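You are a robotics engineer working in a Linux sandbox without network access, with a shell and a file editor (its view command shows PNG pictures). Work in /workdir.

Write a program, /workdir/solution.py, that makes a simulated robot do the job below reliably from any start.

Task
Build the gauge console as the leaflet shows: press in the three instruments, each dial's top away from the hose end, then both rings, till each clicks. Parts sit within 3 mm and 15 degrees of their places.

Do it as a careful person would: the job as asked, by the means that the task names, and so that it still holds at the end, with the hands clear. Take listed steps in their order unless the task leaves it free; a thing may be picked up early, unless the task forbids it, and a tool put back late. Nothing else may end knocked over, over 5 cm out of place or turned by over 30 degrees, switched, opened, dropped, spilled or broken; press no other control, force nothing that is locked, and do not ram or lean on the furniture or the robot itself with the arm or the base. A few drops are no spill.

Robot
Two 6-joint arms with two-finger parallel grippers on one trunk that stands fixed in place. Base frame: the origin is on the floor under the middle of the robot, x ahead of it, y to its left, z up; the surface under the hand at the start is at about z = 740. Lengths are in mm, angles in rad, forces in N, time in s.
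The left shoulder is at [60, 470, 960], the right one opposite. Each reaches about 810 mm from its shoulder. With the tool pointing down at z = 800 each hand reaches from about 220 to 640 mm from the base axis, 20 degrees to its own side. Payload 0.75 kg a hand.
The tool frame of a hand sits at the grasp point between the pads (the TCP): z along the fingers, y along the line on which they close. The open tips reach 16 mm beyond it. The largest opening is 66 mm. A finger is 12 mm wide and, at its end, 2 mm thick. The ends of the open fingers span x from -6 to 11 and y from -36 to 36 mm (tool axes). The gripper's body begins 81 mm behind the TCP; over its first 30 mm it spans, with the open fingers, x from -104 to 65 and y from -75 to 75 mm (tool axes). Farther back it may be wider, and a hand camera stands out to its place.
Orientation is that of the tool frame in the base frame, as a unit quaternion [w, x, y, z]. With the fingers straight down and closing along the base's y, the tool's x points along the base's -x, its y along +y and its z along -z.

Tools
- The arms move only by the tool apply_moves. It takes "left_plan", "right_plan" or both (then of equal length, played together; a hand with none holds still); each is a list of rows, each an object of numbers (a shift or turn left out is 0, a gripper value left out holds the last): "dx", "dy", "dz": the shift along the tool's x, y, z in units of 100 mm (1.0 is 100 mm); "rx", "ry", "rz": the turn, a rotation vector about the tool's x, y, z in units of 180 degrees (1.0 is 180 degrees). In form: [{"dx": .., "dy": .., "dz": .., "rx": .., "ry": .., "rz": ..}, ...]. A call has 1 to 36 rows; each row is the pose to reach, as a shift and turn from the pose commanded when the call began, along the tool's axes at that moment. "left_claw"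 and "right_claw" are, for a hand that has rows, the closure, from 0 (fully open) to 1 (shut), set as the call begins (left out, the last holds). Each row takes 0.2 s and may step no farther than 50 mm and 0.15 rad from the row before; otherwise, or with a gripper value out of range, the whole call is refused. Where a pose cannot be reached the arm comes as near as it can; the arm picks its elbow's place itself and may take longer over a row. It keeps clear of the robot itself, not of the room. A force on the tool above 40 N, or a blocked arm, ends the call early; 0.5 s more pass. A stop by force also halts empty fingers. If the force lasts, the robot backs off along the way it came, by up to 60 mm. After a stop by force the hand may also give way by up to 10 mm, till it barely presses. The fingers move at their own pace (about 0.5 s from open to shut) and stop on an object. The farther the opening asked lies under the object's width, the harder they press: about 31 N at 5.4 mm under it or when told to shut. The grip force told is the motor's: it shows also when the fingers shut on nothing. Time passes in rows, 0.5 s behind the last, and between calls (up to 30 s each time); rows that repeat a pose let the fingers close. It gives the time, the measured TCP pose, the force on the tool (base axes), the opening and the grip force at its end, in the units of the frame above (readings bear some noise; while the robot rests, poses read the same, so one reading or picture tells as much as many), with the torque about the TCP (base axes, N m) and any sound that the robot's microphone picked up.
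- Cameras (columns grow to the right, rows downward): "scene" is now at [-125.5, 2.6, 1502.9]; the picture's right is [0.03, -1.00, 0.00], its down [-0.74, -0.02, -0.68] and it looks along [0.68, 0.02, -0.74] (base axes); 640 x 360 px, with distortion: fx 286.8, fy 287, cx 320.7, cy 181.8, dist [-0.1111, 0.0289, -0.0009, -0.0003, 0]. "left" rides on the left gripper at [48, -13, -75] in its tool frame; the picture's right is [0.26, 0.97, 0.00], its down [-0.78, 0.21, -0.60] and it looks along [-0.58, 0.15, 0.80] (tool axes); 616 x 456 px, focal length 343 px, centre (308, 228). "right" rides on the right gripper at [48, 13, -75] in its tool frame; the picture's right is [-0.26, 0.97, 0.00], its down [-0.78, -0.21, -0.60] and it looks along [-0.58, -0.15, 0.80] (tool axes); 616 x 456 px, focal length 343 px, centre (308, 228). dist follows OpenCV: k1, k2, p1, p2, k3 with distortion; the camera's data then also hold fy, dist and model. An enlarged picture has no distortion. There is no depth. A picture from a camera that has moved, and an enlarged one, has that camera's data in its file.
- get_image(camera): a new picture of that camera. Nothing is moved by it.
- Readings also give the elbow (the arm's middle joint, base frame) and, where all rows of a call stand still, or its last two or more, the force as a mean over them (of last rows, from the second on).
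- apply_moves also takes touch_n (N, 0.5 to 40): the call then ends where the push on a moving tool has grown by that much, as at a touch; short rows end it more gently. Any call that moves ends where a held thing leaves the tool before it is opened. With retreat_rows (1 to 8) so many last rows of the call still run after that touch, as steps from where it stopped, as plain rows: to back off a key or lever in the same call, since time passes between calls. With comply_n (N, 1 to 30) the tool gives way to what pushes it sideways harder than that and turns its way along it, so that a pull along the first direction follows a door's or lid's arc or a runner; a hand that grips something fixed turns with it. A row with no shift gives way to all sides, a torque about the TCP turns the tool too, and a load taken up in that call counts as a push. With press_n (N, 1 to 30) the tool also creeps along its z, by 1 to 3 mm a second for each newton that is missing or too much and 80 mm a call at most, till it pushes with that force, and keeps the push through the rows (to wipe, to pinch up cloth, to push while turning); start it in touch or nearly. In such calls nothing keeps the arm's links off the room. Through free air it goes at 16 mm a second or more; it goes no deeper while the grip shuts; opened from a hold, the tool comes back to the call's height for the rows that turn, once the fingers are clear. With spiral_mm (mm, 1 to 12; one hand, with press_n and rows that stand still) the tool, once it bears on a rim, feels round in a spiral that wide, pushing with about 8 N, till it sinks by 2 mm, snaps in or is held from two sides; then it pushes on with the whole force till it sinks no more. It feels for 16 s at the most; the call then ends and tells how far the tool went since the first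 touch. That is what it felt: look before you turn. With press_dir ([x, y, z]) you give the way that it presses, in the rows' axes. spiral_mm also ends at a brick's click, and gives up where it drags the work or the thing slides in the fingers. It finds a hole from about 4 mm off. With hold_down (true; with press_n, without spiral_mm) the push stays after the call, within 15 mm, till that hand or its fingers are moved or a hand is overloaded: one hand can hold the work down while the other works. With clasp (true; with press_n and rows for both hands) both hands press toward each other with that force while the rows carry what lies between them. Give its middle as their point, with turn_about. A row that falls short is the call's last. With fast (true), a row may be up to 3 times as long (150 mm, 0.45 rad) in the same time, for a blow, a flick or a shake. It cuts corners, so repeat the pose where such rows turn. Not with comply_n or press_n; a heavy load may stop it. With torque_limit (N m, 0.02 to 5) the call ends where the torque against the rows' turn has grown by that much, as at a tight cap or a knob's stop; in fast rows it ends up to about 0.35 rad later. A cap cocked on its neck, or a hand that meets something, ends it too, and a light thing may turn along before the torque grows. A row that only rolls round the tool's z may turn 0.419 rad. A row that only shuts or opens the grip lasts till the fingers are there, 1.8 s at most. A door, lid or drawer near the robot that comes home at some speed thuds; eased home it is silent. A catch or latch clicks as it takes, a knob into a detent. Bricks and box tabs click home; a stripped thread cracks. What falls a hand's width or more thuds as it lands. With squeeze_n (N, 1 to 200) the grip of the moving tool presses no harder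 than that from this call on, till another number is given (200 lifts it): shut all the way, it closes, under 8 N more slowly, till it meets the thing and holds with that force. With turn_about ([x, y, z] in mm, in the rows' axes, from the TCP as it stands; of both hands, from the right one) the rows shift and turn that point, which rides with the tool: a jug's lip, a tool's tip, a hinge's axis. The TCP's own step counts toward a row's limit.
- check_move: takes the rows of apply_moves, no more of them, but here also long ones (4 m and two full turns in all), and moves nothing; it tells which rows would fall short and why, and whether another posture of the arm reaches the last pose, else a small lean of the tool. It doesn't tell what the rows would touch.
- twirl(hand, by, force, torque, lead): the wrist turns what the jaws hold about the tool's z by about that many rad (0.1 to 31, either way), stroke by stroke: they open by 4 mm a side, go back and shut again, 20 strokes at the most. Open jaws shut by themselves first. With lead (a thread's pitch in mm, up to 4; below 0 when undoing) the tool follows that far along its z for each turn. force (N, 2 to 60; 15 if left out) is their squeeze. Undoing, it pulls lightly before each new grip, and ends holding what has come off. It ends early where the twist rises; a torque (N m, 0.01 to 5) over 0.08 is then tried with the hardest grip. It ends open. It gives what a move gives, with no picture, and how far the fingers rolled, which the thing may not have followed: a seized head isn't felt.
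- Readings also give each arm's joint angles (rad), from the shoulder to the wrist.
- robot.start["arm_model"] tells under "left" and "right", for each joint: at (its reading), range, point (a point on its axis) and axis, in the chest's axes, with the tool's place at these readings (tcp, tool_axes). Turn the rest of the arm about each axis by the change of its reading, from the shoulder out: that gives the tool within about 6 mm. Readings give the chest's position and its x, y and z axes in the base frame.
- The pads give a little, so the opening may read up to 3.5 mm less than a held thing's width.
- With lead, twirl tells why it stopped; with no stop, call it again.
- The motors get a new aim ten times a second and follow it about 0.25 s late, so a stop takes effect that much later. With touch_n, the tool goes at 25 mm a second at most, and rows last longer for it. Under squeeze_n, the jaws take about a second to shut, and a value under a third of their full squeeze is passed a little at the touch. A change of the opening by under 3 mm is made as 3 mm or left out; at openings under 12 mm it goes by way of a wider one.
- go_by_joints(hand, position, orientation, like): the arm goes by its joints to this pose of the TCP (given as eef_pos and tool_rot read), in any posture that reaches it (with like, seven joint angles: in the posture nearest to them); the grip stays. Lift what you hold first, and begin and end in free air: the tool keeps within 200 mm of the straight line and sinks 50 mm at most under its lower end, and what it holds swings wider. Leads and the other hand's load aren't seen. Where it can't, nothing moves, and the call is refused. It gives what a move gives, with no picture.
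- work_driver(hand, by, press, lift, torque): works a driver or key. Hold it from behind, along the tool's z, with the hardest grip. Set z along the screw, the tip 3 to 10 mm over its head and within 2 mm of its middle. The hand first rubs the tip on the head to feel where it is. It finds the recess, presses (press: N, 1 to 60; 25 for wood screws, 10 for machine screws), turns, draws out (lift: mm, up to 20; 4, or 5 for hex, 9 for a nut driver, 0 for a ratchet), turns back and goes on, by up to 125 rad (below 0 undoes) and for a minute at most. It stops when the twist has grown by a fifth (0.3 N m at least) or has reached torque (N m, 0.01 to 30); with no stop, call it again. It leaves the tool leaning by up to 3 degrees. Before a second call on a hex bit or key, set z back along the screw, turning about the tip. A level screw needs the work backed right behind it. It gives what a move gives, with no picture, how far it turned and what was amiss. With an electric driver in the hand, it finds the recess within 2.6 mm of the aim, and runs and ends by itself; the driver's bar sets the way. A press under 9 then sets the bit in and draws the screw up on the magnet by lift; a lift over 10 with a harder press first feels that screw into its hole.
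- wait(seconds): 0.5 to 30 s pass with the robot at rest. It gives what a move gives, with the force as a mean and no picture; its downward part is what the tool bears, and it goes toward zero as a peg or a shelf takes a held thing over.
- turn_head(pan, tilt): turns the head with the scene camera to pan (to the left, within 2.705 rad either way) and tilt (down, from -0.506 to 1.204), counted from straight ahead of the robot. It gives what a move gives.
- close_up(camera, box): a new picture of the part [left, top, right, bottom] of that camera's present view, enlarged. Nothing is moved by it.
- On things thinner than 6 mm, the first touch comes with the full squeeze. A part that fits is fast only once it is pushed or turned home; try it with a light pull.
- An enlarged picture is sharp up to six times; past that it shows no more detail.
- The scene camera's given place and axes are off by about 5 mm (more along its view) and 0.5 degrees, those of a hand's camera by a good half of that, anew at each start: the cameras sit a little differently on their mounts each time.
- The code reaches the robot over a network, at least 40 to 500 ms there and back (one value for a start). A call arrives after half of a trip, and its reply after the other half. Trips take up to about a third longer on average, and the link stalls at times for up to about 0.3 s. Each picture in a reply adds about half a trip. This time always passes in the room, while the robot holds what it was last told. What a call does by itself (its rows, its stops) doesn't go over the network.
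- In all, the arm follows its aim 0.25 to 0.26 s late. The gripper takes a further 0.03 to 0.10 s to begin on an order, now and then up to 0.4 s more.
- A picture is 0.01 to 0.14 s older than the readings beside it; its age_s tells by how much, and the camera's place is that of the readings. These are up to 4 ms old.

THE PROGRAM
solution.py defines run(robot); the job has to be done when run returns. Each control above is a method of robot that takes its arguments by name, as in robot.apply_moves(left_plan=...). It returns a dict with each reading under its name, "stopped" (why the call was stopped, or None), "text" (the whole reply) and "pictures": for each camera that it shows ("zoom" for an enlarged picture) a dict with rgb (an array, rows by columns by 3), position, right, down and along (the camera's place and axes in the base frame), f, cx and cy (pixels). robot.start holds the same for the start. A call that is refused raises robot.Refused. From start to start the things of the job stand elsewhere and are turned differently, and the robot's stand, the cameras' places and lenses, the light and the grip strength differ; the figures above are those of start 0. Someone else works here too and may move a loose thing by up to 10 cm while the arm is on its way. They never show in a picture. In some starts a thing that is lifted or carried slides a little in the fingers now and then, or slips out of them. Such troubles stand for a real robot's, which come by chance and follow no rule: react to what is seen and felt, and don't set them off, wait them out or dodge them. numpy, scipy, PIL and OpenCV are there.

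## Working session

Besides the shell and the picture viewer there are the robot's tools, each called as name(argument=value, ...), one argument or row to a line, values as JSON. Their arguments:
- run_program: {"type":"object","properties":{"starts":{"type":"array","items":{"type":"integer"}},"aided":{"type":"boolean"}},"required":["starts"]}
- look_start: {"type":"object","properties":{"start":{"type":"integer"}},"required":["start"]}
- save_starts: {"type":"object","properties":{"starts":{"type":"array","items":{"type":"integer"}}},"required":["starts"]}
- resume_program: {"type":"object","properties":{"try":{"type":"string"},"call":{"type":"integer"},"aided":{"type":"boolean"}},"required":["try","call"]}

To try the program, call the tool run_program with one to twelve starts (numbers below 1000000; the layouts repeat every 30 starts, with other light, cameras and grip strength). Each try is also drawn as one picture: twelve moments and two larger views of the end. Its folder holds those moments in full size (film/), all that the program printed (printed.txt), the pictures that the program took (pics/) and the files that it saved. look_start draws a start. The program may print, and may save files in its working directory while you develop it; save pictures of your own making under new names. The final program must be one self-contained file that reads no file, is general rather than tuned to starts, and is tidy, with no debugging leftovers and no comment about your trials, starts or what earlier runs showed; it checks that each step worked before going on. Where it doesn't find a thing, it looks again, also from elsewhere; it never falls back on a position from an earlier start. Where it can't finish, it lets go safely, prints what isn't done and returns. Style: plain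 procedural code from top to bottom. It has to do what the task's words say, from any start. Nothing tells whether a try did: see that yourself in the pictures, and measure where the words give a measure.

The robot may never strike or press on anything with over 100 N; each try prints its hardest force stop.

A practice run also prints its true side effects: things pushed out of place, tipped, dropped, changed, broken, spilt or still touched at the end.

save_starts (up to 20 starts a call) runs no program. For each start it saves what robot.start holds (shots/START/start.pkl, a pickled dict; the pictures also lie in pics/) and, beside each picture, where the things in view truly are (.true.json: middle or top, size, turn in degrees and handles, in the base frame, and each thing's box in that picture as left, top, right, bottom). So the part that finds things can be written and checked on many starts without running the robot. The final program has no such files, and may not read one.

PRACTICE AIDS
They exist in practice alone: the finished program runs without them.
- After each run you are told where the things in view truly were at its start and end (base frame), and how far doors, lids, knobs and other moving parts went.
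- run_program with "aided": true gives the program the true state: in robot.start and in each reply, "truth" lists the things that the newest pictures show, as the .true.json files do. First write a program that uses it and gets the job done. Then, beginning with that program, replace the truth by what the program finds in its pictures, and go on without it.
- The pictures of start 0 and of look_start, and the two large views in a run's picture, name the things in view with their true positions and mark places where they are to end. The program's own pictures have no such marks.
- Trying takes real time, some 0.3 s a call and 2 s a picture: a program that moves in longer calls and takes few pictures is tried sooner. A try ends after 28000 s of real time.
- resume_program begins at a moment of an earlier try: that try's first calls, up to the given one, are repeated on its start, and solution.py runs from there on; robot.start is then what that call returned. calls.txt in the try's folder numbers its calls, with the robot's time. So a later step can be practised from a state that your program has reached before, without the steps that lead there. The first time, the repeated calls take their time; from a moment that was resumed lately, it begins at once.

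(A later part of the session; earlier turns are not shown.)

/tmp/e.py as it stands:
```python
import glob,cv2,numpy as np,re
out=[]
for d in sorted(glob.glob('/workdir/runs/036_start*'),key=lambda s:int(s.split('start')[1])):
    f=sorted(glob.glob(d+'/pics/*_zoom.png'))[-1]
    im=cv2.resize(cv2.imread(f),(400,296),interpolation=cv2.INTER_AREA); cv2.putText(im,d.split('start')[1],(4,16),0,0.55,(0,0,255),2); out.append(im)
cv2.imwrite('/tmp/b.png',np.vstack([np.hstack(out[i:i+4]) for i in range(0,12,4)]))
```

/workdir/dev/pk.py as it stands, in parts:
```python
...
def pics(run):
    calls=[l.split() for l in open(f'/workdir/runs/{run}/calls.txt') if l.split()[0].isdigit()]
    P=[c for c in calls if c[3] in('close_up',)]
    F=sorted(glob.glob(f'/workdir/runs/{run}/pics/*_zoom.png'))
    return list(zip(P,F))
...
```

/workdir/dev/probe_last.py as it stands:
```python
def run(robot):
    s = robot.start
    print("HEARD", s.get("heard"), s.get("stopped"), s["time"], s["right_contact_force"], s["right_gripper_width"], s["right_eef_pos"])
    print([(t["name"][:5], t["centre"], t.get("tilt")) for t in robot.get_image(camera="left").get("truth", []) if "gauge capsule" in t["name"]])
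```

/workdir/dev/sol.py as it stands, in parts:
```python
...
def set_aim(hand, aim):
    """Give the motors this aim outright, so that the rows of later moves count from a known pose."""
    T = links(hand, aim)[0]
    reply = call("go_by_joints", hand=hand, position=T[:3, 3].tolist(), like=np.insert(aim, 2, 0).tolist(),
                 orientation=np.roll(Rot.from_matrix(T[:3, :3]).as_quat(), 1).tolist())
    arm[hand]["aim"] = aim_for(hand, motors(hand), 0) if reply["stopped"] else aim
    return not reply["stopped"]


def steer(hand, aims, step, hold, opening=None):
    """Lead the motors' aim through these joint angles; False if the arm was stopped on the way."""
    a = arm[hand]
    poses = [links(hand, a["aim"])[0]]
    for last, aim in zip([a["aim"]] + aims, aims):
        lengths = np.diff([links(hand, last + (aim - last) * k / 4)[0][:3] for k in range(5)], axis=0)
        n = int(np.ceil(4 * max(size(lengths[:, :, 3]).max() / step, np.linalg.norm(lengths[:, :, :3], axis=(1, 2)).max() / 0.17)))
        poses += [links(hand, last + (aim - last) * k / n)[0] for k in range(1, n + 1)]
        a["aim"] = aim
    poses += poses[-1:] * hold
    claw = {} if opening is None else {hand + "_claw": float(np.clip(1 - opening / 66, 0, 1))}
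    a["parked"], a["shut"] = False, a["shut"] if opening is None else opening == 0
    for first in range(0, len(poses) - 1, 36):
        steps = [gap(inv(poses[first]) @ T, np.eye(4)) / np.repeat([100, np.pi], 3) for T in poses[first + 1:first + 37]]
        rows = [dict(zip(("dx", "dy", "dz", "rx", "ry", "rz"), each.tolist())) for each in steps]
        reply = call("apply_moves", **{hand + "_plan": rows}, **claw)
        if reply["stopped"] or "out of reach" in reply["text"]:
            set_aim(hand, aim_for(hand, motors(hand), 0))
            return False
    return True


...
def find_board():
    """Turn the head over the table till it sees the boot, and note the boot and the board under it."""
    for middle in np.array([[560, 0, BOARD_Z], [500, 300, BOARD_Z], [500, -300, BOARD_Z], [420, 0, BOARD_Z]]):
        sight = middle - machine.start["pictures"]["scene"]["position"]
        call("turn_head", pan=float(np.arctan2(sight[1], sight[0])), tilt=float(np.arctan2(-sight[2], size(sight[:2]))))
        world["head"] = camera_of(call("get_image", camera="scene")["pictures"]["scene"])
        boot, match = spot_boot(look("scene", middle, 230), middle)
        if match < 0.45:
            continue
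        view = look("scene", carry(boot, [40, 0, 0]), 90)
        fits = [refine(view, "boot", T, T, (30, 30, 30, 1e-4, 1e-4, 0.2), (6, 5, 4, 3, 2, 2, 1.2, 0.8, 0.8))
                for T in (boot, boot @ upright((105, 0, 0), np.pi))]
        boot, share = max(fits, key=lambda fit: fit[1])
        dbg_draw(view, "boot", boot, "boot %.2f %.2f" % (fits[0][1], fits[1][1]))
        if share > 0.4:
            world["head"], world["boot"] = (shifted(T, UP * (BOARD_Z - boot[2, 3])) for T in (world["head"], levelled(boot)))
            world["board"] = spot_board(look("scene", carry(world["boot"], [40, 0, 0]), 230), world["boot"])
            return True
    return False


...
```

View /tmp/a.png

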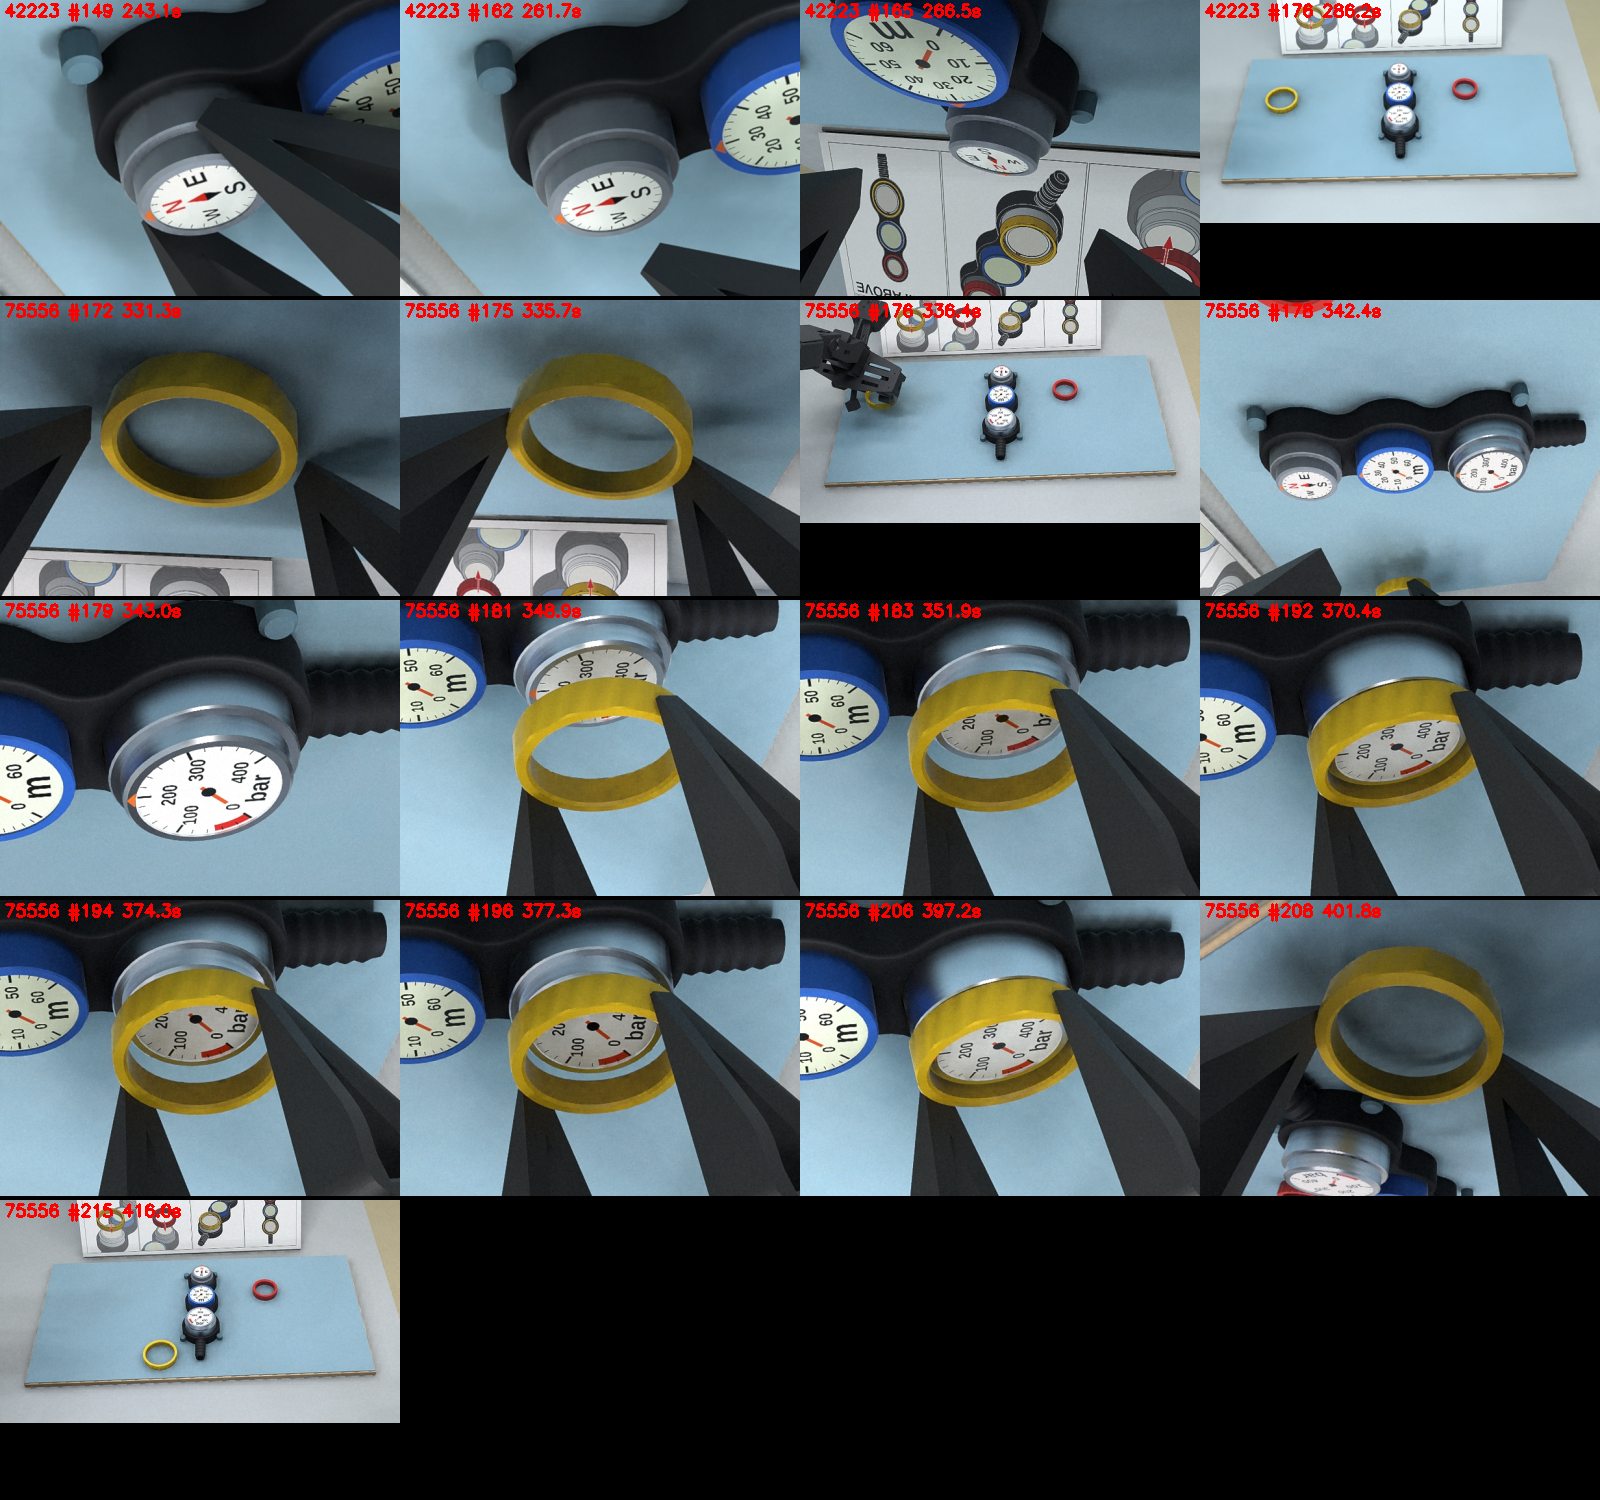

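View /tmp/b.png

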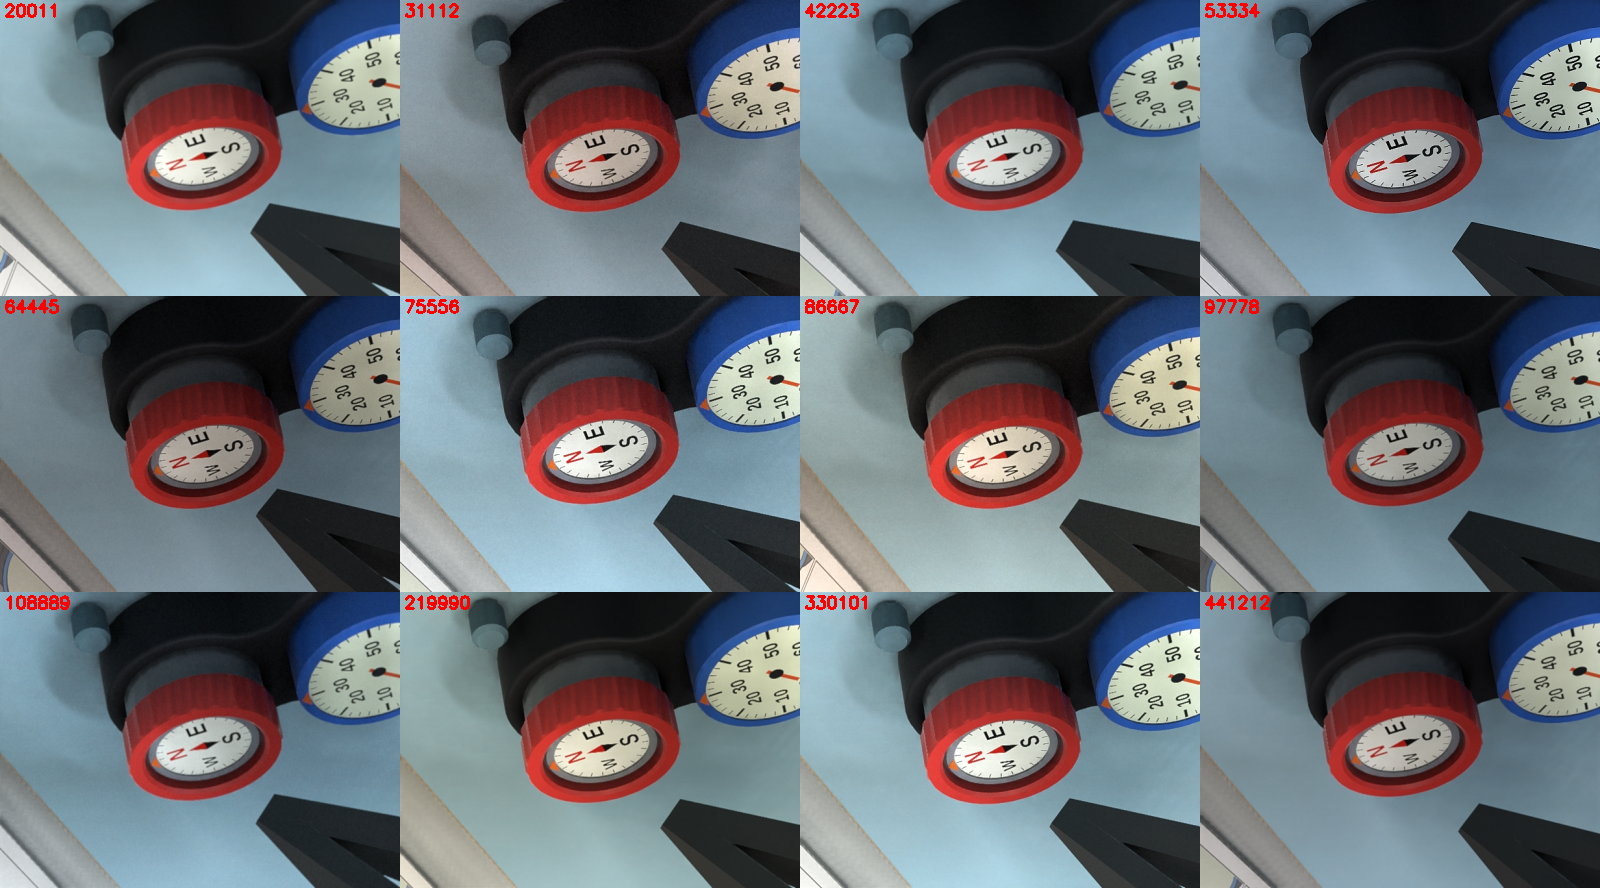

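run_program(
  starts=[500013,512354,548765,587316,623447,661208,702139,745920,798631,834572,887903,951234],
)

```text
start 500013: the program ran to its end; ended at 565 s after 297 calls; force stops 0; side effects: none; picture: runs/037_start500013/film.png
truly, at the start (base frame, mm): pressure gauge capsule middle [530.0, 145.0, 765.0], turned -40.0 degrees; depth gauge capsule middle [510.0, -100.0, 763.0], turned -155.0 degrees; compass capsule middle [565.0, -175.0, 765.0], turned -60.0 degrees; gauge guard ring middle [590.0, 225.0, 756.0], turned 90.0 degrees; compass bezel middle [610.0, -95.0, 756.0], turned 90.0 degrees; console boot middle [560.0, 20.0, 760.0], turned -90.0 degrees; console job board middle [565.0, 20.0, 750.0], turned -90.0 degrees; blue hose middle [502.0, -405.0, 744.0]
truly, at the end (base frame, mm): pressure gauge capsule middle [523.0, 21.0, 772.0], turned -90.0 degrees; depth gauge capsule middle [581.0, 22.0, 769.0], turned -90.0 degrees; compass capsule middle [633.0, 23.0, 772.0], turned -90.0 degrees; gauge guard ring middle [523.0, 21.0, 785.0], turned 62.0 degrees; compass bezel middle [633.0, 23.0, 784.0], turned 84.0 degrees; blue hose middle [502.0, -405.0, 744.0]; red hose middle [502.0, -523.0, 744.0]; blue hose plug middle [607.0, -373.0, 747.0], turned -90.0 degrees; red hose plug middle [607.0, -555.0, 747.0], turned -90.0 degrees; green hose middle [502.0, -641.0, 744.0]; green hose plug middle [607.0, -609.0, 747.0], turned -90.0 degrees; console boot middle [558.0, 21.0, 760.0], turned -89.0 degrees; console job board middle [565.0, 20.0, 750.0], turned -90.0 degrees; green hose plug middle [607.0, -673.0, 747.0], turned -90.0 degrees
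The console is built.

start 512354: the program ran to its end; ended at 439 s after 268 calls; force stops 0; side effects: none; picture: runs/037_start512354/film.png
truly, at the start (base frame, mm): pressure gauge capsule middle [530.0, 145.0, 765.0], turned -40.0 degrees; depth gauge capsule middle [510.0, -100.0, 763.0], turned -155.0 degrees; compass capsule middle [565.0, -175.0, 765.0], turned -60.0 degrees; gauge guard ring middle [590.0, 225.0, 756.0], turned 90.0 degrees; compass bezel middle [610.0, -95.0, 756.0], turned 90.0 degrees; console boot middle [560.0, 20.0, 760.0], turned -90.0 degrees; console job board middle [565.0, 20.0, 750.0], turned -90.0 degrees; blue hose middle [502.0, -405.0, 744.0]
truly, at the end (base frame, mm): pressure gauge capsule middle [524.0, 21.0, 772.0], turned -89.0 degrees; depth gauge capsule middle [582.0, 21.0, 769.0], turned -90.0 degrees; compass capsule middle [634.0, 21.0, 772.0], turned -92.0 degrees; gauge guard ring middle [524.0, 21.0, 785.0], turned 71.0 degrees; compass bezel middle [634.0, 21.0, 784.0], turned 75.0 degrees; blue hose middle [502.0, -405.0, 744.0]; red hose middle [502.0, -523.0, 744.0]; blue hose plug middle [607.0, -373.0, 747.0], turned -90.0 degrees; blue hose plug middle [607.0, -437.0, 747.0], turned -90.0 degrees; red hose plug middle [607.0, -555.0, 747.0], turned -90.0 degrees; green hose middle [502.0, -641.0, 744.0]; green hose plug middle [607.0, -609.0, 747.0], turned -90.0 degrees; console boot middle [559.0, 21.0, 760.0], turned -90.0 degrees; console job board middle [565.0, 20.0, 750.0], turned -90.0 degrees
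The console is built.

start 548765: the program ran to its end; ended at 508 s after 277 calls; force stops 0; side effects: none; picture: runs/037_start548765/film.png
truly, at the start (base frame, mm): pressure gauge capsule middle [530.0, 145.0, 765.0], turned -40.0 degrees; depth gauge capsule middle [510.0, -100.0, 763.0], turned -155.0 degrees; compass capsule middle [565.0, -175.0, 765.0], turned -60.0 degrees; gauge guard ring middle [590.0, 225.0, 756.0], turned 90.0 degrees; compass bezel middle [610.0, -95.0, 756.0], turned 90.0 degrees; console boot middle [560.0, 20.0, 760.0], turned -90.0 degrees; console job board middle [565.0, 20.0, 750.0], turned -90.0 degrees; blue hose middle [502.0, -405.0, 744.0]
truly, at the end (base frame, mm): pressure gauge capsule middle [523.0, 21.0, 772.0], turned -91.0 degrees; depth gauge capsule middle [581.0, 20.0, 769.0], turned -91.0 degrees; compass capsule middle [633.0, 20.0, 772.0], turned -92.0 degrees; gauge guard ring middle [523.0, 21.0, 785.0], turned 51.0 degrees; compass bezel middle [633.0, 20.0, 784.0], turned 84.0 degrees; blue hose middle [502.0, -405.0, 744.0]; red hose middle [502.0, -523.0, 744.0]; blue hose plug middle [608.0, -373.0, 747.0], turned -90.0 degrees; red hose plug middle [608.0, -555.0, 747.0], turned -90.0 degrees; green hose middle [503.0, -641.0, 744.0]; green hose plug middle [608.0, -609.0, 747.0], turned -90.0 degrees; console boot middle [558.0, 20.0, 760.0], turned -91.0 degrees; console job board middle [565.0, 20.0, 750.0], turned -90.0 degrees; green hose plug middle [608.0, -673.0, 747.0], turned -90.0 degrees
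The console is built.

start 587316: the program ran to its end; ended at 397 s after 266 calls; force stops 0; side effects: none; picture: runs/037_start587316/film.png
truly, at the start (base frame, mm): pressure gauge capsule middle [530.0, 145.0, 765.0], turned -40.0 degrees; depth gauge capsule middle [510.0, -100.0, 763.0], turned -155.0 degrees; compass capsule middle [565.0, -175.0, 765.0], turned -60.0 degrees; gauge guard ring middle [590.0, 225.0, 756.0], turned 90.0 degrees; compass bezel middle [610.0, -95.0, 756.0], turned 90.0 degrees; console boot middle [560.0, 20.0, 760.0], turned -90.0 degrees; console job board middle [565.0, 20.0, 750.0], turned -90.0 degrees; blue hose middle [502.0, -405.0, 744.0]; blue hose plug middle [608.0, -373.0, 747.0], turned -90.0 degrees; blue hose plug middle [608.0, -437.0, 747.0], turned -90.0 degrees; red hose middle [502.0, -523.0, 744.0]
truly, at the end (base frame, mm): pressure gauge capsule middle [523.0, 21.0, 772.0], turned -89.0 degrees; depth gauge capsule middle [581.0, 22.0, 769.0], turned -89.0 degrees; compass capsule middle [633.0, 23.0, 772.0], turned -90.0 degrees; gauge guard ring middle [523.0, 21.0, 785.0], turned 64.0 degrees; compass bezel middle [633.0, 23.0, 784.0], turned 92.0 degrees; blue hose middle [502.0, -405.0, 744.0]; red hose middle [502.0, -523.0, 744.0]; blue hose plug middle [608.0, -373.0, 747.0], turned -90.0 degrees; red hose plug middle [608.0, -555.0, 747.0], turned -90.0 degrees; green hose middle [503.0, -641.0, 744.0]; green hose plug middle [608.0, -609.0, 747.0], turned -90.0 degrees; console boot middle [559.0, 22.0, 760.0], turned -89.0 degrees; console job board middle [565.0, 20.0, 750.0], turned -90.0 degrees; green hose plug middle [608.0, -673.0, 747.0], turned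 -90.0 degrees
The console is built.

start 623447: the program ran to its end; ended at 387 s after 250 calls; force stops 0; side effects: none; picture: runs/037_start623447/film.png
truly, at the start (base frame, mm): pressure gauge capsule middle [530.0, 145.0, 765.0], turned -40.0 degrees; depth gauge capsule middle [510.0, -100.0, 763.0], turned -155.0 degrees; compass capsule middle [565.0, -175.0, 765.0], turned -60.0 degrees; gauge guard ring middle [590.0, 225.0, 756.0], turned 90.0 degrees; compass bezel middle [610.0, -95.0, 756.0], turned 90.0 degrees; blue hose middle [502.0, -405.0, 744.0]; console boot middle [560.0, 20.0, 760.0], turned -90.0 degrees; console job board middle [565.0, 20.0, 750.0], turned -90.0 degrees; blue hose plug middle [607.0, -373.0, 747.0], turned -90.0 degrees; blue hose plug middle [607.0, -437.0, 747.0], turned -90.0 degrees; red hose middle [502.0, -523.0, 744.0]; red hose plug middle [607.0, -491.0, 747.0], turned -90.0 degrees
truly, at the end (base frame, mm): pressure gauge capsule middle [523.0, 21.0, 772.0], turned -90.0 degrees; depth gauge capsule middle [581.0, 21.0, 769.0], turned -89.0 degrees; compass capsule middle [633.0, 21.0, 772.0], turned -92.0 degrees; gauge guard ring middle [523.0, 21.0, 785.0], turned 71.0 degrees; compass bezel middle [633.0, 21.0, 784.0], turned 70.0 degrees; blue hose middle [502.0, -405.0, 744.0]; red hose middle [502.0, -523.0, 744.0]; blue hose plug middle [607.0, -373.0, 747.0], turned -90.0 degrees; blue hose plug middle [607.0, -437.0, 747.0], turned -90.0 degrees; red hose plug middle [607.0, -491.0, 747.0], turned -90.0 degrees; red hose plug middle [607.0, -555.0, 747.0], turned -90.0 degrees; green hose middle [502.0, -641.0, 744.0]; green hose plug middle [607.0, -609.0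, 747.0], turned -90.0 degrees; console boot middle [559.0, 21.0, 760.0], turned -90.0 degrees; console job board middle [565.0, 20.0, 750.0], turned -90.0 degrees
The console is built.

start 661208: the program ran to its end; ended at 382 s after 251 calls; force stops 0; side effects: none; picture: runs/037_start661208/film.png
truly, at the start (base frame, mm): pressure gauge capsule middle [530.0, 145.0, 765.0], turned -40.0 degrees; depth gauge capsule middle [510.0, -100.0, 763.0], turned -155.0 degrees; compass capsule middle [565.0, -175.0, 765.0], turned -60.0 degrees; gauge guard ring middle [590.0, 225.0, 756.0], turned 90.0 degrees; compass bezel middle [610.0, -95.0, 756.0], turned 90.0 degrees; console boot middle [560.0, 20.0, 760.0], turned -90.0 degrees; console job board middle [565.0, 20.0, 750.0], turned -90.0 degrees; blue hose middle [502.0, -405.0, 744.0]; blue hose plug middle [607.0, -373.0, 747.0], turned -90.0 degrees
truly, at the end (base frame, mm): pressure gauge capsule middle [524.0, 21.0, 772.0], turned -89.0 degrees; depth gauge capsule middle [582.0, 21.0, 769.0], turned -90.0 degrees; compass capsule middle [634.0, 22.0, 772.0], turned -91.0 degrees; gauge guard ring middle [524.0, 21.0, 785.0], turned 72.0 degrees; compass bezel middle [634.0, 22.0, 784.0], turned 76.0 degrees; blue hose middle [502.0, -405.0, 744.0]; red hose middle [502.0, -523.0, 744.0]; blue hose plug middle [607.0, -373.0, 747.0], turned -90.0 degrees; red hose plug middle [607.0, -555.0, 747.0], turned -90.0 degrees; green hose middle [502.0, -641.0, 744.0]; green hose plug middle [607.0, -609.0, 747.0], turned -90.0 degrees; console boot middle [559.0, 21.0, 760.0], turned -90.0 degrees; console job board middle [565.0, 20.0, 750.0], turned -90.0 degrees
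The console is built.

start 702139: the program ran to its end; ended at 435 s after 278 calls; force stops 0; side effects: none; picture: runs/037_start702139/film.png
truly, at the start (base frame, mm): pressure gauge capsule middle [530.0, 145.0, 765.0], turned -40.0 degrees; depth gauge capsule middle [510.0, -100.0, 763.0], turned -155.0 degrees; compass capsule middle [565.0, -175.0, 765.0], turned -60.0 degrees; gauge guard ring middle [590.0, 225.0, 756.0], turned 90.0 degrees; compass bezel middle [610.0, -95.0, 756.0], turned 90.0 degrees; console boot middle [560.0, 20.0, 760.0], turned -90.0 degrees; console job board middle [565.0, 20.0, 750.0], turned -90.0 degrees; blue hose middle [502.0, -405.0, 744.0]
truly, at the end (base frame, mm): pressure gauge capsule middle [524.0, 21.0, 772.0], turned -90.0 degrees; depth gauge capsule middle [582.0, 21.0, 769.0], turned -90.0 degrees; compass capsule middle [634.0, 21.0, 772.0], turned -92.0 degrees; gauge guard ring middle [524.0, 21.0, 785.0], turned 72.0 degrees; compass bezel middle [634.0, 21.0, 784.0], turned 84.0 degrees; blue hose middle [502.0, -405.0, 744.0]; red hose middle [502.0, -523.0, 744.0]; blue hose plug middle [607.0, -373.0, 747.0], turned -90.0 degrees; blue hose plug middle [607.0, -437.0, 747.0], turned -90.0 degrees; red hose plug middle [607.0, -491.0, 747.0], turned -90.0 degrees; green hose middle [502.0, -641.0, 744.0]; green hose plug middle [607.0, -609.0, 747.0], turned -90.0 degrees; console boot middle [559.0, 21.0, 760.0], turned -90.0 degrees; console job board middle [565.0, 20.0, 750.0], turned -90.0 degrees
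The console is built.

start 745920: the program ran to its end; ended at 452 s after 277 calls; force stops 0; side effects: none; picture: runs/037_start745920/film.png
truly, at the start (base frame, mm): pressure gauge capsule middle [530.0, 145.0, 765.0], turned -40.0 degrees; depth gauge capsule middle [510.0, -100.0, 763.0], turned -155.0 degrees; compass capsule middle [565.0, -175.0, 765.0], turned -60.0 degrees; gauge guard ring middle [590.0, 225.0, 756.0], turned 90.0 degrees; compass bezel middle [610.0, -95.0, 756.0], turned 90.0 degrees; console boot middle [560.0, 20.0, 760.0], turned -90.0 degrees; console job board middle [565.0, 20.0, 750.0], turned -90.0 degrees; blue hose middle [502.0, -405.0, 744.0]; blue hose plug middle [608.0, -373.0, 747.0], turned -90.0 degrees; blue hose plug middle [608.0, -437.0, 747.0], turned -90.0 degrees; red hose middle [502.0, -523.0, 744.0]
truly, at the end (base frame, mm): pressure gauge capsule middle [523.0, 20.0, 772.0], turned -90.0 degrees; depth gauge capsule middle [581.0, 22.0, 769.0], turned -89.0 degrees; compass capsule middle [633.0, 23.0, 772.0], turned -90.0 degrees; gauge guard ring middle [523.0, 20.0, 785.0], turned 72.0 degrees; compass bezel middle [633.0, 23.0, 784.0], turned 74.0 degrees; blue hose middle [502.0, -405.0, 744.0]; red hose middle [502.0, -523.0, 744.0]; blue hose plug middle [608.0, -373.0, 747.0], turned -90.0 degrees; blue hose plug middle [608.0, -437.0, 747.0], turned -90.0 degrees; red hose plug middle [608.0, -491.0, 747.0], turned -90.0 degrees; red hose plug middle [608.0, -555.0, 747.0], turned -90.0 degrees; green hose middle [503.0, -641.0, 744.0]; green hose plug middle [608.0, -609.0, 747.0], turned -90.0 degrees; console boot middle [558.0, 21.0, 760.0], turned -89.0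 degrees; console job board middle [565.0, 20.0, 750.0], turned -90.0 degrees; green hose plug middle [608.0, -673.0, 747.0], turned -90.0 degrees
The console is built.

start 798631: the program ran to its end; ended at 462 s after 303 calls; force stops 0; side effects: none; picture: runs/037_start798631/film.png
truly, at the start (base frame, mm): pressure gauge capsule middle [530.0, 145.0, 765.0], turned -40.0 degrees; depth gauge capsule middle [510.0, -100.0, 763.0], turned -155.0 degrees; compass capsule middle [565.0, -175.0, 765.0], turned -60.0 degrees; gauge guard ring middle [590.0, 225.0, 756.0], turned 90.0 degrees; compass bezel middle [610.0, -95.0, 756.0], turned 90.0 degrees; yellow hose middle [502.0, -759.0, 744.0]; green hose middle [503.0, -641.0, 744.0]; black hose middle [503.0, -877.0, 744.0]; red hose middle [502.0, -523.0, 744.0]; yellow hose plug middle [608.0, -727.0, 747.0], turned -90.0 degrees; green hose plug middle [608.0, -673.0, 747.0], turned -90.0 degrees; yellow hose plug middle [608.0, -791.0, 747.0], turned -90.0 degrees; green hose plug middle [608.0, -609.0, 747.0], turned -90.0 degrees; black hose plug middle [608.0, -845.0, 747.0], turned -90.0 degrees; red hose plug middle [608.0, -555.0, 747.0], turned -90.0 degrees; orange hose middle [502.0, -995.0, 744.0]
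truly, at the end (base frame, mm): pressure gauge capsule middle [523.0, 21.0, 772.0], turned -91.0 degrees; depth gauge capsule middle [581.0, 22.0, 769.0], turned -89.0 degrees; compass capsule middle [633.0, 22.0, 772.0], turned -91.0 degrees; gauge guard ring middle [523.0, 21.0, 785.0], turned 72.0 degrees; compass bezel middle [633.0, 22.0, 784.0], turned 70.0 degrees; blue hose middle [502.0, -405.0, 744.0]; red hose middle [502.0, -523.0, 744.0]; blue hose plug middle [608.0, -373.0, 747.0], turned -90.0 degrees; blue hose plug middle [608.0, -437.0, 747.0], turned -90.0 degrees; red hose plug middle [608.0, -491.0, 747.0], turned -90.0 degrees; red hose plug middle [608.0, -555.0, 747.0], turned -90.0 degrees; green hose middle [503.0, -641.0, 744.0]; green hose plug middle [608.0, -609.0, 747.0], turned -90.0 degrees; console boot middle [558.0, 21.0, 760.0], turned -89.0 degrees; console job board middle [565.0, 20.0, 750.0], turned -90.0 degrees; green hose plug middle [608.0, -673.0, 747.0], turned -90.0 degrees
The console is built.

start 834572: the program ran to its end; ended at 431 s after 255 calls; force stops 0; side effects: none; picture: runs/037_start834572/film.png
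truly, at the start (base frame, mm): pressure gauge capsule middle [530.0, 145.0, 765.0], turned -40.0 degrees; depth gauge capsule middle [510.0, -100.0, 763.0], turned -155.0 degrees; compass capsule middle [565.0, -175.0, 765.0], turned -60.0 degrees; gauge guard ring middle [590.0, 225.0, 756.0], turned 90.0 degrees; compass bezel middle [610.0, -95.0, 756.0], turned 90.0 degrees; yellow hose middle [502.0, -759.0, 744.0]; green hose middle [502.0, -641.0, 744.0]; black hose middle [502.0, -877.0, 744.0]; red hose middle [502.0, -523.0, 744.0]; yellow hose plug middle [607.0, -727.0, 747.0], turned -90.0 degrees; green hose plug middle [607.0, -673.0, 747.0], turned -90.0 degrees; console boot middle [560.0, 20.0, 760.0], turned -90.0 degrees; yellow hose plug middle [607.0, -791.0, 747.0], turned -90.0 degrees; console job board middle [565.0, 20.0, 750.0], turned -90.0 degrees; green hose plug middle [607.0, -609.0, 747.0], turned -90.0 degrees; black hose plug middle [607.0, -845.0, 747.0], turned -90.0 degrees
truly, at the end (base frame, mm): pressure gauge capsule middle [524.0, 21.0, 772.0], turned -91.0 degrees; depth gauge capsule middle [582.0, 21.0, 769.0], turned -90.0 degrees; compass capsule middle [634.0, 20.0, 772.0], turned -92.0 degrees; gauge guard ring middle [524.0, 21.0, 785.0], turned 72.0 degrees; compass bezel middle [634.0, 20.0, 784.0], turned 74.0 degrees; blue hose middle [502.0, -405.0, 744.0]; red hose middle [502.0, -523.0, 744.0]; blue hose plug middle [607.0, -373.0, 747.0], turned -90.0 degrees; red hose plug middle [607.0, -555.0, 747.0], turned -90.0 degrees; green hose middle [502.0, -641.0, 744.0]; green hose plug middle [607.0, -609.0, 747.0], turned -90.0 degrees; console boot middle [559.0, 21.0, 760.0], turned -90.0 degrees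; console job board middle [565.0, 20.0, 750.0], turned -90.0 degrees
The console is built.

start 887903: the program ran to its end; ended at 390 s after 250 calls; force stops 0; side effects: none; picture: runs/037_start887903/film.png
truly, at the start (base frame, mm): pressure gauge capsule middle [530.0, 145.0, 765.0], turned -40.0 degrees; depth gauge capsule middle [510.0, -100.0, 763.0], turned -155.0 degrees; compass capsule middle [565.0, -175.0, 765.0], turned -60.0 degrees; gauge guard ring middle [590.0, 225.0, 756.0], turned 90.0 degrees; compass bezel middle [610.0, -95.0, 756.0], turned 90.0 degrees; console boot middle [560.0, 20.0, 760.0], turned -90.0 degrees; console job board middle [565.0, 20.0, 750.0], turned -90.0 degrees; blue hose middle [502.0, -405.0, 744.0]; blue hose plug middle [608.0, -373.0, 747.0], turned -90.0 degrees; blue hose plug middle [608.0, -437.0, 747.0], turned -90.0 degrees
truly, at the end (base frame, mm): pressure gauge capsule middle [524.0, 21.0, 772.0], turned -89.0 degrees; depth gauge capsule middle [582.0, 22.0, 769.0], turned -89.0 degrees; compass capsule middle [634.0, 22.0, 772.0], turned -90.0 degrees; gauge guard ring middle [524.0, 21.0, 785.0], turned 71.0 degrees; compass bezel middle [634.0, 22.0, 784.0], turned 91.0 degrees; blue hose middle [502.0, -405.0, 744.0]; red hose middle [502.0, -523.0, 744.0]; blue hose plug middle [608.0, -373.0, 747.0], turned -90.0 degrees; red hose plug middle [608.0, -555.0, 747.0], turned -90.0 degrees; green hose middle [503.0, -641.0, 744.0]; green hose plug middle [608.0, -609.0, 747.0], turned -90.0 degrees; console boot middle [559.0, 21.0, 760.0], turned -89.0 degrees; console job board middle [565.0, 20.0, 750.0], turned -90.0 degrees
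The console is built.

start 951234: the program ran to its end; ended at 406 s after 269 calls; force stops 0; side effects: none; picture: runs/037_start951234/film.png
truly, at the start (base frame, mm): pressure gauge capsule middle [530.0, 145.0, 765.0], turned -40.0 degrees; depth gauge capsule middle [510.0, -100.0, 763.0], turned -155.0 degrees; compass capsule middle [565.0, -175.0, 765.0], turned -60.0 degrees; gauge guard ring middle [590.0, 225.0, 756.0], turned 90.0 degrees; compass bezel middle [610.0, -95.0, 756.0], turned 90.0 degrees; console boot middle [560.0, 20.0, 760.0], turned -90.0 degrees; console job board middle [565.0, 20.0, 750.0], turned -90.0 degrees; blue hose middle [502.0, -405.0, 744.0]
truly, at the end (base frame, mm): pressure gauge capsule middle [523.0, 20.0, 772.0], turned -90.0 degrees; depth gauge capsule middle [581.0, 22.0, 769.0], turned -88.0 degrees; compass capsule middle [633.0, 23.0, 772.0], turned -90.0 degrees; gauge guard ring middle [523.0, 20.0, 785.0], turned 65.0 degrees; compass bezel middle [633.0, 23.0, 784.0], turned 66.0 degrees; blue hose middle [502.0, -405.0, 744.0]; red hose middle [502.0, -523.0, 744.0]; blue hose plug middle [607.0, -373.0, 747.0], turned -90.0 degrees; blue hose plug middle [607.0, -437.0, 747.0], turned -90.0 degrees; red hose plug middle [607.0, -491.0, 747.0], turned -90.0 degrees; green hose middle [502.0, -641.0, 744.0]; green hose plug middle [607.0, -609.0, 747.0], turned -90.0 degrees; console boot middle [558.0, 21.0, 760.0], turned -89.0 degrees; console job board middle [565.0, 20.0, 750.0], turned -90.0 degrees
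The console is built.
```

```bash
cd /workdir; for d in runs/037_start*; do echo -n "${d#*start}: "; awk '{print $4}' $d/calls.txt | sed 's/apply_moves/m/;s/close_up/c/;s/go_by_joints/J/;s/get_image/I/;s/turn_head/H/;s/wait/W/' | tr -d '\n' | sed 's/JJcc/ |JJcc/g'; echo; done
python3 - <<'E'
import numpy as np
R={500013:((523,21,-90),(581,22,-90),(633,23,-90),(558,21,-89)),512354:((524,21,-89),(582,21,-90),(634,21,-92),(559,21,-90)),
548765:((523,21,-91),(581,20,-91),(633,20,-92),(558,20,-91)),587316:((523,21,-89),(581,22,-89),(633,23,-90),(559,22,-89)),
623447:((523,21,-90),(581,21,-89),(633,21,-92),(559,21,-90)),661208:((524,21,-89),(582,21,-90),(634,22,-91),(559,21,-90)),
702139:((524,21,-90),(582,21,-90),(634,21,-92),(559,21,-90)),745920:((523,20,-90),(581,22,-89),(633,23,-90),(558,21,-89)),
798631:((523,21,-91),(581,22,-89),(633,22,-91),(558,21,-89)),834572:((524,21,-91),(582,21,-90),(634,20,-92),(559,21,-90)),
887903:((524,21,-89),(582,22,-89),(634,22,-90),(559,21,-89)),951234:((523,20,-90),(581,22,-88),(633,23,-90),(558,21,-89))}
w=[0,0]
for s,(*P,B) in R.items():
    a=np.radians(B[2]+90); u=np.array([np.cos(a),np.sin(a)])
    for p,o in zip(P,(-35.3,22.7,74.7)):
        w=[max(w[0],np.linalg.norm(np.array(p[:2])-B[:2]-u*o)),max(w[1],abs(p[2]-B[2]))]
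print("worst mm, deg",w)
E
sed -i 's/036_start/037_start/' /tmp/e.py; python3 /tmp/e.py
```

```text
500013: JJHIcccmImcmcmcmcmcmJmImcmcmcmcmcmJccmcmcmcmmccmcmcmcmmmmmcmmmmmmmc |JJccmcmcmcmmccmcmmmJccmcJccmcmcmcmmccmcmmmJccmcmcmcmmccmcmcmmmmmmmcmmmmmmmc |JJccmcmcmcmmccmcmmmJccmcmcmcmcmmccmcmcmmmmmmmcmmmmmmmmc |JJccmcmcmcmmccmccmcmcmcmmmmmmmmcmmmmmmmc |JJccmcmcmcmmccmcmmmmJccmcmcmcmmWccmccmcmcmmmmmmmcmmmmmmmmcJJ
512354: JJHIcccmImcmcmcmcmcmJmImcmcmcmcmcmJccmcmcmcmmccmcmcmcmmmmmmcmmmmmmmc |JJccmcmJccmcmcmcmcmmccmcmcmcmmmmmmcmmmmmmmmc |JJccmcmcmcmmccmcmmmJccmcmcmcmmccmcmcmcmcmcmmmmmmcmmmmmmmmc |JJccmcmcmcmmccmccmcmmmmmcmcmmmmmcmmmmmmmmc |JJccmcmcmcmmccmcmmmmJccmcmcmcmmccmccmcmmmmmmcmmmmmmmmcJJ
548765: JJHIcccmImcmcmcmcmcmJmImcmcmcmcmcmJccmcmcmcmmccmcmcmcmcmmmmmcmmmmmmmc |JJccmcmcmcmcmcmcmcmcmmccmcmcmmmmmmcmmmmmmmc |JJccmcmcmcmcmcmmccmcmmmmJccmcmcmcmcmmccmcmcmmmmmmcmmmmmmmc |JJccmcmJccmcmcmcmmccmccmcmcmcmmmmmmmmmcmmmmmmmc |JJccmcmcmcmmccmcmmmmJccmcmcmcmcmmccmccmcmcmmmmmmcmmmmmmmmcJJ
587316: JJHIcccmImcmcmcmcmcmJmImcmcmcmcmcmJccmcmcmcmmccmcmcmmmmmcmmmmmmmmc |JJccmcmcmcmmccmcmmmJccmcmcmcmmccmcmcmmmmmmcmmmmmmmc |JJccmcmcmcmmccmcmmmmJccmcmcmcmcmmccmcmcmcmmmmmmcmmmmmmmmc |JJccmcmcmcmmccmccmcmmmmmmcmmmmmmmmc |JJccmcmcmcmmccmcmmmmJccmcmcmcmmccmccmcmcmmmmmmcmmmmmmmcJJ
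623447: JJHIcccmImcmcmcmcmcmJmImcmcmcmcmcmJccmcmcmcmmccmcmcmcmmmmmcmmmmmmmc |JJccmcmcmcmmccmcmcmmmmmmcmmmmmmmc |JJccmcmcmcmmccmcmmmmJccmcmcmcmmccmcmcmcmcmmmmmmmcmmmmmmmc |JJccmcmcmcmmccmccmcmmmmmmmmcmmmmmmmmc |JJccmcmcmcmmccmcmmmmJccmcmcmcmmccmccmcmmmmmmmcmmmmmmmcJJ
661208: JJHIcccmImcmcmcmcmcmJmImcmcmcmcmcmJccmcmcmcmmccmcmcmmmmmmcmmmmmmmmc |JJccmcmcmcmcmmccmcmcmmmmmcmmmmmmmmc |JJccmcmcmcmmccmcmmmJccmcmcmcmmccmcmcmcmmmmmmcmmmmmmmmc |JJccmcmcmcmmccmccmcmcmmmmmmmmcmmmmmmmc |JJccmcmcmcmmccmcmmmmJccmcmcmcmmccmccmcmcmmmmmmcmmmmmmmcJJ
702139: JJHIcccmImcmcmcmcmcmJmImcmcmcmcmcmJccmcmcmcmmccmcmcmcmcmmmmmcmmmmmmmmc |JJccmcmcmcmcmmccmcmcmmmmmmcmmmmmmmmc |JJccmcmcmcmmccmcmmmJccmcmJccmcmcmcmmccmcmmmmJccmcmcmcmcmmccmcmcmmmmmmmcmmmmmmmmc |JJccmcmcmcmmccmccmcmmmmmmmcmmmmmmmmc |JJccmcmcmcmmccmcmmmmJccmcmcmcmmccmccmcmmmmmmcmmmmmmmmcJJ
745920: JJHIcccmImcmcmcmcmcmJmImcmcmcmcmcmJccmcmJccmcmcmcmmccmcmcmcmcmmmmmcmmmmmmmmc |JJccmcmcmcmmccmcmmmmJccmcmcmcmmccmcmcmcmmmmmmcmmmmmmmc |JJccmcmcmcmmccmcmmmmJccmcmcmcmmccmcmcmcmmmmmmmcmmmmmmmmc |JJccmcmcmcmcmmccmccmcmmmmmcmmmmmmmmc |JJccmcmcmcmmccmcmmmmJccmcmcmcmmccmccmcmmmmmmcmmmmmmmcJJ
798631: JJHIcccmImcmcmcmcmcmJmImcmcmcmcmcmJccmcmcmcmmccmcmcmcmmmmcmmmmmmmc |JJccmcmcmJccmcmcmcmmccmcmcmcmcmmmmmmcmmmmmmmc |JJccmcmcmcmmccmcmmmJccmcmcmcmmccmcmcmmmmmmmcmmmmmmmmmmmcJmcmmmmmmmmmmmmmmcmmmmmmmmmmmmmmcmmmmmmmJccmcmcmcmmWccmccmcmmmmmmmmcmmmmmmmmc |JJccmcmcmcmmccmcmmmmJccmcmcmcmcmmccmccmcmcmmmmmmcmmmmmmmcJJ
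834572: JJHIcccmImcmcmcmcmcmJmImcmcmcmcmcmJccmcmcmcmmccmcmcmcmmmmmmcmmmmmmmcm |JJccmcmcmcmcmmccmcmcmmmmmmcmmmmmmmc |JJccmcmcmcmmccmcmmmJccmcmcmcmcmmccmcmcmcmmmmmmcmmmmmmmc |JJccmcmcmcmmccmccmcmmmmcmmmmmmmmc |JJccmcmcmcmmccmcmmmmJccmcmcmcmmccmccmcmmmmmmcmcmmmmmcmmmmmmmcJJ
887903: JJHIcccmImcmcmcmcmcmJmImcmcmcmcmcmJccmcmcmcmmccmcmcmcmmmmmcmmmmmmmmc |JJccmcmcmcmmccmcmcmcmmmmmmcmmmmmmmc |JJccmcmJccmcmcmcmmccmcmmmJccmcmcmcmmccmcmcmmmmmmmcmmmmmmmc |JJccmcmcmcmmccmccmcmmmmmcmmmmmmmmc |JJccmcmcmcmmccmcmmmmJccmcmcmcmmccmccmcmmmmmcmmmmmmmmcJJ
951234: JJHIcccmImcmcmcmcmcmJmImcmcmcmcmcmJccmcmcmcmmccmcmcmcmmmmcmmmmmmmc |JJccmcmcmcmmccmcmcmmmmmmcmmmmmmmmc |JJccmcmcmcmmccmcmmmmJccmcmcmcmcmmccmcmcmcmmmmmmcmmmmmmmc |JJccmcmcmcmmccmccmcmcmmmmmmmcmmmmmmmc |JJccmcmcmcmmccmcmmmmJccmcmcmcmmccmcmmmmJccmcmcmcmmccmccmcmcmmmmmmcmmmmmmmcJJ
worst mm, deg [np.float64(1.3403640448162437), 2]
```

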